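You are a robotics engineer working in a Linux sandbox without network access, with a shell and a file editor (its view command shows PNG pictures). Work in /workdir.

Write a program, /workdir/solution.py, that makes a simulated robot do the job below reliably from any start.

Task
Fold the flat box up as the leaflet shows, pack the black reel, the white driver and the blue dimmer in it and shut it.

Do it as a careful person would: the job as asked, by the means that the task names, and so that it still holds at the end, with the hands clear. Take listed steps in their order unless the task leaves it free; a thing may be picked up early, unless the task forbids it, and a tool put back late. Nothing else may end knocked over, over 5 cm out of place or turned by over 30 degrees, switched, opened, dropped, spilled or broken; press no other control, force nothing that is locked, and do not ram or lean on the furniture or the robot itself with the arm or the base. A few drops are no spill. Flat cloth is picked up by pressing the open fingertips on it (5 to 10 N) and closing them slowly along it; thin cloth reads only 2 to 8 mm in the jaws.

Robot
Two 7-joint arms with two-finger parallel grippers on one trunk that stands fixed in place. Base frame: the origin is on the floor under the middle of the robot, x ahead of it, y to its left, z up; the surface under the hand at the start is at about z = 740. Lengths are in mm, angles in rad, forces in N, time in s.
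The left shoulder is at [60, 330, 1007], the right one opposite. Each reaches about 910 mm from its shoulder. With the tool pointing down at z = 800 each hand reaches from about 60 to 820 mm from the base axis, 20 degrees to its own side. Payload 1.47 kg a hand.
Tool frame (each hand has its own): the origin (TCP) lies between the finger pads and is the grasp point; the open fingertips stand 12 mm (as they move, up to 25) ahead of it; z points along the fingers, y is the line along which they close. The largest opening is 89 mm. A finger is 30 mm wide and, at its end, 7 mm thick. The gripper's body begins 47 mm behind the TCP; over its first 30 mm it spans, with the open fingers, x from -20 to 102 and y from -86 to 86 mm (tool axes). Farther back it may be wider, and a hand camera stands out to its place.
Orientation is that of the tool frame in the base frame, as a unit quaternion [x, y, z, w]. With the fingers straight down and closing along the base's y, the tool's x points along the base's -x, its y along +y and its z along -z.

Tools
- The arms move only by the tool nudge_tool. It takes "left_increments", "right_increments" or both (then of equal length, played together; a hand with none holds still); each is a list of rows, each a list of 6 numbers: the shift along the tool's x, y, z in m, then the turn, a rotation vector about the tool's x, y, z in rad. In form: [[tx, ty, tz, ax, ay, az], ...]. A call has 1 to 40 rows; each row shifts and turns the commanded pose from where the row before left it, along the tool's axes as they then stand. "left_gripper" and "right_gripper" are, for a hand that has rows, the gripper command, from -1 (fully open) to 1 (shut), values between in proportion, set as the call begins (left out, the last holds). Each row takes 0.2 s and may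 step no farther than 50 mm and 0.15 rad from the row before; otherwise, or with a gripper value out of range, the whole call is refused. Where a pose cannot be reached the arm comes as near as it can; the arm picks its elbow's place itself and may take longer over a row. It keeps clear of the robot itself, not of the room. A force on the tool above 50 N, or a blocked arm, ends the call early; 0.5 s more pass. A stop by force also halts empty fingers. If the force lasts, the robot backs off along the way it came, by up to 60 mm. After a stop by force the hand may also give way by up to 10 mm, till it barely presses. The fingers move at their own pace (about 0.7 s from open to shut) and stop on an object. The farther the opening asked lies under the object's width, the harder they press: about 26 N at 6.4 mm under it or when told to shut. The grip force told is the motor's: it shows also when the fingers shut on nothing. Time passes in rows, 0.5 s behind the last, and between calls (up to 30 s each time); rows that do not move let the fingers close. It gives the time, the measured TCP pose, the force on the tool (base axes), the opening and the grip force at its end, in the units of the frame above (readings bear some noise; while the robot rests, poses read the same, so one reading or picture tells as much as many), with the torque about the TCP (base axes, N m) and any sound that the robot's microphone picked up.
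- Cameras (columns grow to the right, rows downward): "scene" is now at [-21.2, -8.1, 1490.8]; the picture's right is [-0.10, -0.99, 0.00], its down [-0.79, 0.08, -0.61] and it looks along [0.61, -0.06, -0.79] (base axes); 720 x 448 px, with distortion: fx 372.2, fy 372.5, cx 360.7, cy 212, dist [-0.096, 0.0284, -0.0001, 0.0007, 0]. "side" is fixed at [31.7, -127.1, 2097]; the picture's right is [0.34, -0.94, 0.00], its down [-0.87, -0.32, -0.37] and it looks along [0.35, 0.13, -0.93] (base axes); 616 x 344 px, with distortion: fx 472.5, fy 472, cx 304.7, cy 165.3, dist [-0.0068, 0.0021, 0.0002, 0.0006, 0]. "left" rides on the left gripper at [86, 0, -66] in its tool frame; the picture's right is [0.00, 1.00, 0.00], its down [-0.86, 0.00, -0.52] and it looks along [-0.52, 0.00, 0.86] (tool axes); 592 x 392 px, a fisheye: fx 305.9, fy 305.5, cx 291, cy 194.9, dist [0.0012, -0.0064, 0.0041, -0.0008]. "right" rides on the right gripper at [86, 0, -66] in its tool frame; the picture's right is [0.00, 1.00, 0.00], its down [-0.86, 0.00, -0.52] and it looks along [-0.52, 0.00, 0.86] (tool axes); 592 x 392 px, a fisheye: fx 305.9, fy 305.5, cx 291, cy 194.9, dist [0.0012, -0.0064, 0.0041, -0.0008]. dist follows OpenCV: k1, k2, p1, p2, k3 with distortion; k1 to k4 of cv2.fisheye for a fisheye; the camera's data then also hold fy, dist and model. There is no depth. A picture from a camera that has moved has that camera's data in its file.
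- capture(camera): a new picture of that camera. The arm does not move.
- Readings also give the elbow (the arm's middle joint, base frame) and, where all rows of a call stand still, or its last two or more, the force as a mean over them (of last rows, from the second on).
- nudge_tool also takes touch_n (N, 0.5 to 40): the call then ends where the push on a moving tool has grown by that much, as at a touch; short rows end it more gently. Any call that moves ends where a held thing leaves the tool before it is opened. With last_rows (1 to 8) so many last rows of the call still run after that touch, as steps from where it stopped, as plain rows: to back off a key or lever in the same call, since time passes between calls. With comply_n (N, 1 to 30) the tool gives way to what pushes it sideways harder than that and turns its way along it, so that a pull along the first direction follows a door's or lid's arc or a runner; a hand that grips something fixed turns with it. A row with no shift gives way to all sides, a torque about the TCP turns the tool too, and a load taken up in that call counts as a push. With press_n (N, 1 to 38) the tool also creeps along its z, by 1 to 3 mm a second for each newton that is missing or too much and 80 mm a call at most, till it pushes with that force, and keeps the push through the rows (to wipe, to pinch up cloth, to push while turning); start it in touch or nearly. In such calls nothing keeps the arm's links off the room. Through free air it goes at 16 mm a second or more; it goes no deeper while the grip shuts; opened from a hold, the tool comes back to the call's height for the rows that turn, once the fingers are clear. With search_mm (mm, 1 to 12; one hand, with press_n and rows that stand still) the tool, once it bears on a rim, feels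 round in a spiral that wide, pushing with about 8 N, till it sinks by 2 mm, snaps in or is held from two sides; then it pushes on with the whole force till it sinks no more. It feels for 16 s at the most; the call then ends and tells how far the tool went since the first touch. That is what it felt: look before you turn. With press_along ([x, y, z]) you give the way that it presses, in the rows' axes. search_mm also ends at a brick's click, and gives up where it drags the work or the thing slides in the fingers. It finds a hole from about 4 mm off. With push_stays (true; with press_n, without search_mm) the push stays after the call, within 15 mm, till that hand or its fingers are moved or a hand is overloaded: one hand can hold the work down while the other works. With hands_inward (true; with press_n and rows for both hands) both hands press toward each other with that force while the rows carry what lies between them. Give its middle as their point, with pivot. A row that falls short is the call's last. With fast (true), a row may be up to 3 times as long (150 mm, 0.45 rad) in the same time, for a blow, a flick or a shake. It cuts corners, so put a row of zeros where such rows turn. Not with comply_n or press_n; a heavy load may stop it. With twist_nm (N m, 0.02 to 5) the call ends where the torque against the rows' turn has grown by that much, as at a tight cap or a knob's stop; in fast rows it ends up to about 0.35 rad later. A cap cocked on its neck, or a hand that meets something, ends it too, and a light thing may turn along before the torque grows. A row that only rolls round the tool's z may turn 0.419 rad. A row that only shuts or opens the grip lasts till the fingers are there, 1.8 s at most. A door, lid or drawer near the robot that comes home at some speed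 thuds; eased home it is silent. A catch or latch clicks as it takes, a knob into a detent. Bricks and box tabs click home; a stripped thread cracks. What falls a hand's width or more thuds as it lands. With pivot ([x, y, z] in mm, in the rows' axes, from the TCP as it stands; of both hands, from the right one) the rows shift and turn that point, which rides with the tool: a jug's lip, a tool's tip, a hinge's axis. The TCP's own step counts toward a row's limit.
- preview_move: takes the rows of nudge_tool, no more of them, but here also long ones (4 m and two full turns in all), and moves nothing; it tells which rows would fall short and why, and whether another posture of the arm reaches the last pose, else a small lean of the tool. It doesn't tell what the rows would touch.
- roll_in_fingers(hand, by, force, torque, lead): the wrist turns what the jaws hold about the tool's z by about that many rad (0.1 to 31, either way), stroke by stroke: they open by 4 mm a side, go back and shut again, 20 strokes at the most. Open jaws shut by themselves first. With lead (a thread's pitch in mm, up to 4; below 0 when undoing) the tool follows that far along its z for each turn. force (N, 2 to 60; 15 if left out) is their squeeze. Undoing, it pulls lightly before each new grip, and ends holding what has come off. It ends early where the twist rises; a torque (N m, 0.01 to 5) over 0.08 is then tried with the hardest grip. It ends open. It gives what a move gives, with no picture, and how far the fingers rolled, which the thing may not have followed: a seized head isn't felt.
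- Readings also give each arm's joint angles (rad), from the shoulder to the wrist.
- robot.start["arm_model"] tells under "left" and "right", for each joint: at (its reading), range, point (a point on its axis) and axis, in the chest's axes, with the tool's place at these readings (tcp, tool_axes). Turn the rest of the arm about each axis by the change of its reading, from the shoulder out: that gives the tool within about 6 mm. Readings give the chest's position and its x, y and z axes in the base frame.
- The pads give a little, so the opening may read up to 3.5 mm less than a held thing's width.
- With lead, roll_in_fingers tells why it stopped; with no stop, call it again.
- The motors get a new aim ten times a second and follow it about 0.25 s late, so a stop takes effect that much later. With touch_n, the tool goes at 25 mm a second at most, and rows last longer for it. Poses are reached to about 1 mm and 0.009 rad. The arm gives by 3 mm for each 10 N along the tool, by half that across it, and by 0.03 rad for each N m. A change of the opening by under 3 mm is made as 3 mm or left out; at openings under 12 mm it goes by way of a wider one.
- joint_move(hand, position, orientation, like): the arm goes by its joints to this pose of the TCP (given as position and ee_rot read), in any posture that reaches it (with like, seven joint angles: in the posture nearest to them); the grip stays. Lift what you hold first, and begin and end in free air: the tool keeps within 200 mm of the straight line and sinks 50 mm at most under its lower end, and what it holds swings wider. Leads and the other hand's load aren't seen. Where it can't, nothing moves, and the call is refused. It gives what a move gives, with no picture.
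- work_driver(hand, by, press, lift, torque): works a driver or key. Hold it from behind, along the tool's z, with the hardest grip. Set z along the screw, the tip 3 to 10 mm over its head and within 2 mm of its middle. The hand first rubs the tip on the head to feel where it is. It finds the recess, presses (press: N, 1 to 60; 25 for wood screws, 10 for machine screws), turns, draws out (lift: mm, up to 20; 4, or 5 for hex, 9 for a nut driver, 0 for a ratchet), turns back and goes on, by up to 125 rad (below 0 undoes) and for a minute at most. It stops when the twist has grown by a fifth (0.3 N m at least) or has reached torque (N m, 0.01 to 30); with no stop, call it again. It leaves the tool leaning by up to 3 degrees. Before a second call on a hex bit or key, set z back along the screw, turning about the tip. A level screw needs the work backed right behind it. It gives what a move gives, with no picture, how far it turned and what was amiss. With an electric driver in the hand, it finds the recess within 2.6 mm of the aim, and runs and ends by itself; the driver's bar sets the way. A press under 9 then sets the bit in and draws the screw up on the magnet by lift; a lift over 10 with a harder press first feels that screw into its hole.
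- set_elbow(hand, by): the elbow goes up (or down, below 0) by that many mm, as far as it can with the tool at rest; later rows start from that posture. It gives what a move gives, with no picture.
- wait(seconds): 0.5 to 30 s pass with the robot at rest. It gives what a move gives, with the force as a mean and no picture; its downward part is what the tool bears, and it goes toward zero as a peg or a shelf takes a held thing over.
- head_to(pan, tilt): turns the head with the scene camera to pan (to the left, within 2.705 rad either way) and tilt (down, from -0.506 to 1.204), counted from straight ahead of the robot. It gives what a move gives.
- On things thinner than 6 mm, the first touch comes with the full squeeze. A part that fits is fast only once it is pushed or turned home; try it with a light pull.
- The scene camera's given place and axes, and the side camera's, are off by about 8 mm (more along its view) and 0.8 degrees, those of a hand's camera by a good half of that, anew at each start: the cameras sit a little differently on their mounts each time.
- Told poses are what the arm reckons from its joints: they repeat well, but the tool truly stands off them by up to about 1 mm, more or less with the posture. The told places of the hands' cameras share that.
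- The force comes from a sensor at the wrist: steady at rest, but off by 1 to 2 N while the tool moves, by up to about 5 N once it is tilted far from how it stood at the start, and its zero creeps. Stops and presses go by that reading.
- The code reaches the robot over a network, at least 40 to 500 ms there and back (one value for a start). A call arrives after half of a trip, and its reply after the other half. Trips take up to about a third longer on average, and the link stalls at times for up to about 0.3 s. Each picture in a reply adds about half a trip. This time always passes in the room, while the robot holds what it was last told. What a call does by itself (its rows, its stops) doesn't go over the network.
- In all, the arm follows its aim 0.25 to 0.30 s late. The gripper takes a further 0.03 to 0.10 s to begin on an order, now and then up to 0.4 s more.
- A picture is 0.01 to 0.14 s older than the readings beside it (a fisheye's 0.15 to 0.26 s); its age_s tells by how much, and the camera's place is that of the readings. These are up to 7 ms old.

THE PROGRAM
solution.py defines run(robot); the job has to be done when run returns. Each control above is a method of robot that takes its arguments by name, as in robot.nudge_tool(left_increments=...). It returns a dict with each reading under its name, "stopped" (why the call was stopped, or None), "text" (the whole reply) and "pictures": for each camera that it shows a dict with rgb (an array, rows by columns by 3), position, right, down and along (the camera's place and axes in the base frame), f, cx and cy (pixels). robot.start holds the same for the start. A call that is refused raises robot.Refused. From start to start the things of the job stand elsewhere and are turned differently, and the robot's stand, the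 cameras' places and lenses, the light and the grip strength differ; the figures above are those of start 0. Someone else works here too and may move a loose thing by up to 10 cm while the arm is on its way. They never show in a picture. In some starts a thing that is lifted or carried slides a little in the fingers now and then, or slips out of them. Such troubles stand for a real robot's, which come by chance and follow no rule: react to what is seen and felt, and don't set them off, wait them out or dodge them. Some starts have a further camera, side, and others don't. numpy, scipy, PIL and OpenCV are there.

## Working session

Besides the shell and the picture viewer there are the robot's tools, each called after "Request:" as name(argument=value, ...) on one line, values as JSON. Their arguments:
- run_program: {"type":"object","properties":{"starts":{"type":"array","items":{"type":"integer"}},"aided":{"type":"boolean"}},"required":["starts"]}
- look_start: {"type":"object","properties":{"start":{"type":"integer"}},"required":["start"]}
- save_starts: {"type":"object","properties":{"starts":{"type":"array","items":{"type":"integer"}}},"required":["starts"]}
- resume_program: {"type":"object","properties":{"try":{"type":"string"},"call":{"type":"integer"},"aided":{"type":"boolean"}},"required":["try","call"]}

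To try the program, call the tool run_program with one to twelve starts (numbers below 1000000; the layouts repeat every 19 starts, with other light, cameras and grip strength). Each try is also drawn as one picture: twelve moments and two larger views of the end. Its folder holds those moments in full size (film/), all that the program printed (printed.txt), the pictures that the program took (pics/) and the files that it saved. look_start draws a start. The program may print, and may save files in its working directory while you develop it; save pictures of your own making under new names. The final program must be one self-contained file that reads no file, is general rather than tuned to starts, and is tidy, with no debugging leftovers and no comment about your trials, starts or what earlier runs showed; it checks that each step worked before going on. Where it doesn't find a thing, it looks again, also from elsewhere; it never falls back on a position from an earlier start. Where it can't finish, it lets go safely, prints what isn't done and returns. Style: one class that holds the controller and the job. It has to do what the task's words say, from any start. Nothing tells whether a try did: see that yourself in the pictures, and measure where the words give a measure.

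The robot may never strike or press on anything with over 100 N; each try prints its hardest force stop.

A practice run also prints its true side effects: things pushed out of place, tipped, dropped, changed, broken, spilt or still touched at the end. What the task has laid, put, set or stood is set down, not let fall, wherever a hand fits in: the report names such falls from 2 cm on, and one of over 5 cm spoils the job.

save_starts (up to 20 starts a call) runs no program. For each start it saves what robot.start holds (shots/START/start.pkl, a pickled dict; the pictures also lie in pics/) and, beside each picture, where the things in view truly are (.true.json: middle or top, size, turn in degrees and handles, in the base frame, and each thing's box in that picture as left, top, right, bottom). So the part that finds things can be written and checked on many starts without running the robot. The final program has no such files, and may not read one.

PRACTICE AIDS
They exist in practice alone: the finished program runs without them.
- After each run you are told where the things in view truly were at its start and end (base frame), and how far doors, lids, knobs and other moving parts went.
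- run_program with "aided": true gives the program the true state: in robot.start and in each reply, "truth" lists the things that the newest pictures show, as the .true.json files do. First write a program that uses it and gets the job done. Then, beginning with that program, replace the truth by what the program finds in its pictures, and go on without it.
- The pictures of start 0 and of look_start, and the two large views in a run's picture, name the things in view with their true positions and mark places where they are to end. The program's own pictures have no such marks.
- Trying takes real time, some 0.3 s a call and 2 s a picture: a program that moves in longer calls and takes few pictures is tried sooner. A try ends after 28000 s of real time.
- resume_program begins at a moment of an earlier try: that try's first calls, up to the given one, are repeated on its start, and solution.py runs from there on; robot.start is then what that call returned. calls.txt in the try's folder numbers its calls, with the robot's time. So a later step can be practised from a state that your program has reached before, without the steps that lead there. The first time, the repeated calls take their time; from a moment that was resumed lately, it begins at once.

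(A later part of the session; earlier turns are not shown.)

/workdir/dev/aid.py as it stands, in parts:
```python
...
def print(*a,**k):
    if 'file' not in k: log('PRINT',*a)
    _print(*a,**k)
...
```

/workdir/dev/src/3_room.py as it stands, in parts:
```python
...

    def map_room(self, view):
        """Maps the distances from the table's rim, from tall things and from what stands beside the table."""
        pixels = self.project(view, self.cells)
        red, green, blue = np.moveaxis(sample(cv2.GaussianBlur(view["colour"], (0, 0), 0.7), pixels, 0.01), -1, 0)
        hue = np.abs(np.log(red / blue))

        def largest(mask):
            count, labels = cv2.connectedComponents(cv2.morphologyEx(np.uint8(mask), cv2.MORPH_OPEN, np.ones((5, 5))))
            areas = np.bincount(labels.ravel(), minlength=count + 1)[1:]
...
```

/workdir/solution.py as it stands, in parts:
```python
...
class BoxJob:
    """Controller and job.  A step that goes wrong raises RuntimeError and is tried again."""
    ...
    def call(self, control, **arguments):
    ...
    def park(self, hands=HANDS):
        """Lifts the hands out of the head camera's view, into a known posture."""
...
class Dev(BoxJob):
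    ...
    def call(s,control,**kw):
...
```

```bash
cd /workdir && python3 - <<'E'
import re
s=open('dev/src_v3/3_room.py').read()
i=s.index('    def map_room'); j=s.index('    # ----',i)
print(s[i:j])
E
cat dev/t6.py; cat dev/b.py; ls shots
```

```text
    def map_room(self, view):
        """Maps the distances from the table's rim, from tall things and from what stands beside the table."""
        pixels = self.project(view, self.cells)
        red, green, blue = np.moveaxis(sample(cv2.GaussianBlur(view["colour"], (0, 0), 0.7), pixels, 0.01), -1, 0)
        hue = np.abs(np.log(red / blue))

        def largest(mask):
            count, labels = cv2.connectedComponents(cv2.morphologyEx(np.uint8(mask), cv2.MORPH_OPEN, np.ones((5, 5))))
            areas = np.bincount(labels.ravel(), minlength=count + 1)[1:]
            return (labels == 1 + areas.argmax()) & (areas.max() * CELL ** 2 > 8000)

        box = distance_from(sample(self.silhouette(view, self.pose, self.fold), pixels, 0)) < 10
        grey = (hue < 0.13) & (green > 0.72) & (green < 1.35)
        grey &= largest(grey | box & (self.cells[..., 0] > self.pose[0]))
        if not grey.any():
            raise RuntimeError("the table is not to be seen")
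        front = int(np.percentile(grey.argmax(0)[grey.any(0)], 25))
        strip = grey[front + 5:front + 115]
        table = np.zeros(grey.shape, bool)
        table[front:, int(np.median(strip.argmax(1))):grey.shape[1] - int(np.median(strip[:, ::-1].argmax(1)))] = True

        paper = (red > 1.3) & ~box & table
        for pose in self.items.values():
            paper &= norm(self.cells[..., :2] - pose[:2] - (14, 0)) > 36
        tall = np.uint8(largest(cv2.morphologyEx(np.uint8(paper), cv2.MORPH_CLOSE, np.ones((5, 5)))))
        if tall.any():
            cv2.fillConvexPoly(tall, cv2.convexHull(cv2.findNonZero(tall)), 1)
        beside = ~table & (self.cells[..., 0] > self.cells[front, 0, 0] + 60)
        self.room = np.dstack([-distance_from(table), distance_from(tall), distance_from(beside) + 10])
        self.bare_table = self.cells[grey & table][::11]


# t6.py RUN state pose|- pics... : fit and draw matches
from t4 import *
np.set_printoptions(precision=1)
def setup(run,st):
    j=new(); j.__dict__.update(pickle.load(open(f'/workdir/runs/{run}/state_{st}.pkl','rb'))); return j
def view(j,run,n):
    f=glob.glob(f'/workdir/runs/{run}/pics/{n}*.png')[0]; return j.develop(f[:-4].split('_')[-1],load(f))
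def draw(j,views,S=1.25):
    ims=[]
    for v in views:
        im=cv2.resize(np.ascontiguousarray(v['rgb'][:,:,::-1]),None,fx=S,fy=S,interpolation=cv2.INTER_CUBIC)
        P=j.project(v,placed(j.rim(j.fold)[0],j.pose)); idx,ac,fo=j.match_edges(v,j.pose,j.fold,3)
        for p in P[::2]:
            if np.abs(p).max()<2000: cv2.circle(im,tuple(np.int32((p+.5)*S)),0,(0,0,255),-1)
        for i,a,f in zip(idx,ac,fo):
            p=P[i]+a*(f-P[i]@a); cv2.circle(im,tuple(np.int32((p+.5)*S)),1,(0,255,0),-1)
        ims.append(cv2.resize(im,(int(im.shape[1]*392*S/im.shape[0]),int(392*S))))
    cv2.imwrite('/workdir/dev/a.png',np.hstack(ims))
if __name__=='__main__':
    run,st,pose=sys.argv[1:4]; j=setup(run,st)
    if pose!='-': j.pose=np.array(eval(pose),float)
    V=[view(j,run,n) for n in sys.argv[4:]]; print(j.pose); print(j.fit(V),j.pose); draw(j,V)
def pic_at(run,call):
    import os
    caps=[int(l.split()[0]) for l in open(f'/workdir/runs/{run}/calls.txt') if 'capture' in l]
    pics=sorted(f for f in os.listdir(f'/workdir/runs/{run}/pics') if f.endswith('png') and f[:3]!='000')
    return pics[caps.index(call)][:3]
# b.py            -> final solution.py ; b.py dev [maxfail] [state.pkl] -> with logging
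import sys,glob,py_compile
s=''.join(open(f).read() for f in sorted(glob.glob('/workdir/dev/src/*.py')))
if len(sys.argv)>1:
    s+=open('/workdir/dev/aid.py').read()+'MAXFAIL=%s\n'%(sys.argv[2] if len(sys.argv)>2 else 99)
    s+='RESUME=pickle.loads(%r)\n'%open(sys.argv[3],'rb').read() if len(sys.argv)>3 else 'RESUME=None\n'
open('/workdir/solution.py','w').write(s); py_compile.compile('/workdir/solution.py',doraise=True)
0
1
10
100
101
102
103
104
105
106
107
108
109
11
110
111
112
113
12
13
14
15
16
17
18
2
3
4
5
6
61
7
8
9
95
96
97
98
99
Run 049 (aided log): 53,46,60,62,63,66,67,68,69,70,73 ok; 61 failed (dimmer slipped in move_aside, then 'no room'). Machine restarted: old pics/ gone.
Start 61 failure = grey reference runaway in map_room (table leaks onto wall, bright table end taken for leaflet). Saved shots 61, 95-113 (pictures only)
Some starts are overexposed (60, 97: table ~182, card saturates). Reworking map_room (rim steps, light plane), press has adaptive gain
```

```bash
cd /workdir && for d in runs/04[5-9]* runs/05*; do echo $d $(ls $d/pics 2>/dev/null | wc -l) $(ls $d | tr '\n' ' ' | cut -c1-120); done; cat dev/t4.py; cat dev/aid.py; ls shots/97 shots/97/pics; ls /tmp/*.py 2>/dev/null
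```

```text
runs/045_start10 0 calls.txt film.png full.txt log.txt printed.txt solution.py state_0.pkl state_113.pkl state_134.pkl state_166.pkl state_
runs/045_start11 0 calls.txt film.png full.txt log.txt printed.txt solution.py state_0.pkl state_138.pkl state_170.pkl state_201.pkl state_
runs/045_start12 0 calls.txt film.png full.txt log.txt printed.txt solution.py state_0.pkl state_141.pkl state_173.pkl state_193.pkl state_
runs/045_start13 0 calls.txt film.png full.txt log.txt printed.txt solution.py state_0.pkl state_117.pkl state_138.pkl state_170.pkl state_
runs/045_start14 0 calls.txt film.png full.txt log.txt printed.txt solution.py state_0.pkl state_116.pkl state_137.pkl state_169.pkl state_
runs/045_start9 0 calls.txt film.png full.txt log.txt printed.txt solution.py state_0.pkl state_115.pkl state_137.pkl state_157.pkl state_
runs/046_start11 0 calls.txt film.png full.txt log.txt printed.txt solution.py state_0.pkl state_115.pkl state_146.pkl state_167.pkl state_
runs/046_start16 0 calls.txt film.png full.txt log.txt printed.txt solution.py state_0.pkl state_107.pkl state_129.pkl state_151.pkl state_
runs/046_start17 0 calls.txt film.png full.txt log.txt printed.txt solution.py state_0.pkl state_124.pkl state_146.pkl state_178.pkl state_
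runs/047_start38 0 calls.txt film.png full.txt log.txt printed.txt solution.py state_0.pkl state_111.pkl state_134.pkl state_166.pkl state_
runs/047_start39 0 calls.txt film.png full.txt log.txt printed.txt solution.py state_0.pkl state_108.pkl state_130.pkl state_163.pkl state_
runs/047_start40 0 calls.txt film.png full.txt log.txt printed.txt solution.py state_0.pkl state_112.pkl state_133.pkl state_164.pkl state_
runs/047_start45 0 calls.txt film.png full.txt log.txt printed.txt solution.py state_0.pkl state_105.pkl state_126.pkl state_158.pkl state_
runs/047_start46 0 calls.txt film.png full.txt log.txt printed.txt solution.py state_0.pkl state_118.pkl state_139.pkl state_161.pkl state_
runs/047_start52 0 calls.txt film.png full.txt log.txt printed.txt solution.py state_0.pkl state_114.pkl state_136.pkl state_157.pkl state_
runs/047_start53 0 calls.txt film.png full.txt log.txt printed.txt solution.py state_0.pkl state_121.pkl state_142.pkl state_163.pkl state_
runs/047_start56 0 calls.txt film.png full.txt log.txt printed.txt solution.py state_0.pkl state_121.pkl state_142.pkl state_166.pkl state_
runs/048_start40 0 calls.txt film.png full.txt log.txt printed.txt solution.py state_0.pkl
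runs/049_start46 0 calls.txt film.png full.txt log.txt printed.txt solution.py state_0.pkl state_117.pkl state_139.pkl state_170.pkl state_
runs/049_start53 0 calls.txt film.png full.txt log.txt printed.txt solution.py state_0.pkl state_101.pkl state_122.pkl state_143.pkl state_
runs/049_start60 0 calls.txt film.png full.txt log.txt printed.txt solution.py state_0.pkl state_101.pkl state_122.pkl state_144.pkl state_
runs/049_start61 0 calls.txt film.png full.txt log.txt printed.txt solution.py state_0.pkl state_24.pkl state_39.pkl state_43.pkl state_47.
runs/049_start62 0 calls.txt film.png full.txt log.txt printed.txt solution.py state_0.pkl state_109.pkl state_130.pkl state_163.pkl state_
runs/049_start63 0 calls.txt film.png full.txt log.txt printed.txt solution.py state_0.pkl state_101.pkl state_122.pkl state_145.pkl state_
runs/049_start66 0 calls.txt film.png full.txt log.txt printed.txt solution.py state_0.pkl state_116.pkl state_138.pkl state_158.pkl state_
runs/049_start67 0 calls.txt film.png full.txt log.txt printed.txt solution.py state_0.pkl state_115.pkl state_136.pkl state_169.pkl state_
runs/049_start68 0 calls.txt film.png full.txt log.txt printed.txt solution.py state_0.pkl state_100.pkl state_131.pkl state_152.pkl state_
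runs/049_start69 0 calls.txt film.png full.txt log.txt printed.txt solution.py state_0.pkl state_114.pkl state_135.pkl state_156.pkl state_
runs/049_start70 0 calls.txt film.png full.txt log.txt printed.txt solution.py state_0.pkl state_100.pkl state_120.pkl state_142.pkl state_
runs/049_start73 0 calls.txt film.png full.txt log.txt printed.txt solution.py state_0.pkl state_100.pkl state_134.pkl state_158.pkl state_
runs/050_start60 0 calls.txt film.png full.txt log.txt printed.txt solution.py state_0.pkl state_101.pkl state_121.pkl state_143.pkl state_
runs/050_start61 0 calls.txt film.png full.txt log.txt printed.txt solution.py state_0.pkl state_24.pkl state_41.pkl state_45.pkl state_49.
import pickle,time,sys,glob
sys.path.insert(0,'/workdir/dev')
from tr import truth
from cam import load
exec(''.join(open(f).read() for f in sorted(glob.glob('/workdir/dev/src/*.py'))))
np.set_printoptions(precision=0,suppress=True,linewidth=200)
def new(i=0): return BoxJob(SimpleNamespace(start=pickle.load(open(f'/workdir/shots/{i}/start.pkl','rb'))))
if __name__=='__main__':
    ims=[]
    for f in sys.argv[1:]:
        j=new(); v=j.develop('scene',load(f)); t=time.time()
        j.find_box(v); j.fit([v],reaches=(20,10,5,3,2)); j.find_items(v); j.map_room(v)
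        print(f,j.pose,round(j.overlap(v),2),list(j.items.values()),round(time.time()-t,1))
        im=np.clip(sample(v['colour'],j.project(v,j.cells),0)*110,0,255).astype('u1')[:,:,::-1].copy()
        for k,c in enumerate(((0,255,0),(0,0,255),(255,0,0))): im[abs(j.room[...,k]-4)<3]=c
        for p in j.items.values(): cv2.circle(im,(int((p[1]+700)/4),int((p[0]-100)/4)),12,(0,255,255),1)
        ims.append(im[::-1,::-1])
    while len(ims)%4: ims.append(ims[0]*0)
    cv2.imwrite('dev/a.png',np.vstack([np.hstack(ims[i:i+4]) for i in range(0,len(ims),4)]))


import time, traceback, pickle
np.set_printoptions(precision=1,suppress=True,linewidth=250)
LOG=open('log.txt','w'); FULL=open('full.txt','w')
def log(*a,full=False):
    print(*a,file=FULL); FULL.flush()
    if not full: print(*a,file=LOG); LOG.flush()
def short(n): return ''.join(w[0] for w in n.split()).upper()+('g' if 'wing' in n else '')
class Dev(BoxJob):
    n=0; T={}; last={}
    def call(s,control,**kw):
        r=super().call(control,**kw); s.n+=1
        tr=r.get('truth')
        if sum(s.state['right_elbow'][:2])<s.ey: s.ey,s.en=int(sum(s.state['right_elbow'][:2])),(s.n,*np.int32(s.state['right_elbow'][:2]).tolist())
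        if tr is not None: s.T.update({t['name']:t for t in (tr['things'] if isinstance(tr,dict) else tr)})
        extra=[l[:150] for l in r['text'].split('\n') if not l.startswith(('left_','right_','clock','chest','head','left joint','right joint','hardest','stops so')) and 'as much as was asked' not in l]
        if (extra and control!='capture') or r.get('stopped'): log('  !',s.n,extra,full=(not r.get('stopped') or not extra or 'held thing' in r['text'] and not s.taken_from) and 'heard' not in r['text'] and 'reach' not in r['text'])
        if s.pose is not None:
            f=s.frame(180); o=''
            for h in HANDS:
                p,R=s.tool(h); w=s.state[h+'_grip_width']
                if p[2]<TABLE+230: o+=' %s%s F%s w%.1f'%(h[0].upper(),rz(-s.pose[2]).apply(p-R.apply(tip(w))-placed((0,0,0),s.pose)),f.push(h),w)
            who=[x.name for x in traceback.extract_stack() if x.name not in('call','move','shift','grip','picture','<listcomp>')][-1]
            log(s.n,who,o,s.changes(),full=True)
        return r
    def tf(s):
        d=s.tf0(); l=s.T.get('flat box lid')
        if l:
            p=rz(-s.tp()[2]).apply(np.subtract(l['pivot'],placed((0,86.5,1.5),s.tp()))); a=np.degrees(np.arctan2(p[2],p[1]))
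            if abs(a-d.get('back wall',0))>4: d['back wall']=a
        return d
    def tf0(s): return {n[9:].replace('left','near').replace('right','far').replace('lid wing','wing').replace('lid flap','flap'):t['now'] for n,t in s.T.items() if 'now' in t}
    def tp(s):
        t=s.T.get('flat box'); return np.r_[t['centre'][:2],t['yaw']] if t else np.zeros(3)
    def changes(s):
        o=[]
        for n,a in s.tf().items():
            if abs(a-s.last.get(n,0))>=.7: o.append('%s=%.0f'%(short(n),a)); s.last[n]=a
        for n in ITEMS:
            t=s.T.get(n)
            if t and np.abs(np.subtract(t['centre'],s.last.get(n,0))).max()>1.5: s.last[n]=t['centre']; o.append('%s%s/%.0f'%(n[-4:],np.int32(t['centre']),t['yaw']))
        if str(s.tp())!=s.last.get('p'): s.last['p']=str(s.tp()); o.append(s.last['p'])
        return ' '.join(o)
    def travel(s,goals,*a,**k):
        try: super().travel(goals,*a,**k)
        finally:
            for h,(p,R) in goals.items():
                log('   J',h[0],np.degrees(s.state[h+'_joint angles']).round(),np.round(s.posture(h,p,*R.as_matrix().T[::2])),'e%.1f'%norm(s.tool(h)[0]-p),full=True)
    def slide(s,goal):
        log(s.n,'slide',s.pose,'->',goal); super().slide(goal)
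    def make_room(s,steps):
        w=super().make_room(steps)
        log(s.n,'  at',s.pose,'err',s.pose-s.tp() if s.T else '','margins',np.round([s.way_margin(x,s.pose[None],s.loose_items())[0] for x in steps[0].ways]),full=True)
        return w
    def attempt(s,steps):
        pickle.dump({k:getattr(s,k) for k in ('pose','fold','mount','overfold','items','grey','clicks')}|{'step':steps[0].name},open('state_%d.pkl'%s.n,'wb'))
        n=s.n; ok=super().attempt(steps); T=s.tf()
        o=' '.join('%s%.0f/%.0f'%(short(k),a,T.get(k,0)) for k,a in s.fold.items() if abs(a-s.last.get('e'+k,0))>1 or abs(T.get(k,0)-s.last.get('t'+k,0))>1)
        for k,a in s.fold.items(): s.last['e'+k]=a; s.last['t'+k]=T.get(k,0)
        log('%d-%d'%(n,s.n),steps[0].name.split()[-1],'' if ok else 'FAILED',o)
        if not ok:
            s.fails=getattr(s,'fails',0)+1
            if s.fails>MAXFAIL: raise SystemError('dev stop')
        return ok
    def steps(s):
        S=list(super().steps())
        return S[[x.name for x in S].index(RESUME['step']):] if RESUME else S
    def __init__(s,r):
        super().__init__(r); s.__dict__.update(RESUME or {}); s.ey=0
    def track(s,c):
        b=s.pose
        try: super().track(c)
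        finally: log(s.n,'TRACK',b-s.tp(),s.pose-s.tp(),full=True)
_print=print
def print(*a,**k):
    if 'file' not in k: log('PRINT',*a)
    _print(*a,**k)
def run(robot):
    j=Dev(robot)
    try: j.run()
    except SystemError: pass
    except Exception: log(traceback.format_exc()[-900:])
    log('end',j.state['clock'],'elbow',j.ey,j.en)
shots/97:
pics
start.pkl

shots/97/pics:
000_left.json
000_left.png
000_left.true.json
000_right.json
000_right.png
000_right.true.json
000_scene.json
000_scene.png
000_scene.true.json
000_side.json
000_side.png
000_side.true.json
/tmp/a.py
/tmp/e.py
```

```bash
cd /workdir && mkdir -p dev/data && python3 - <<'E'
import glob
s=''.join(open(f).read() for f in sorted(glob.glob('/workdir/dev/src/*.py')))
s+='''
import pickle
def run(robot):
    j=BoxJob(robot); j.call("head_to",pan=0.1,tilt=0.98); j.park()
    r=j.call("capture",camera="scene"); pickle.dump((r["pictures"]["scene"],r.get("truth")),open("survey.pkl","wb"))
'''
open('solution.py','w').write(s)
E
```

```text
(no output)
```

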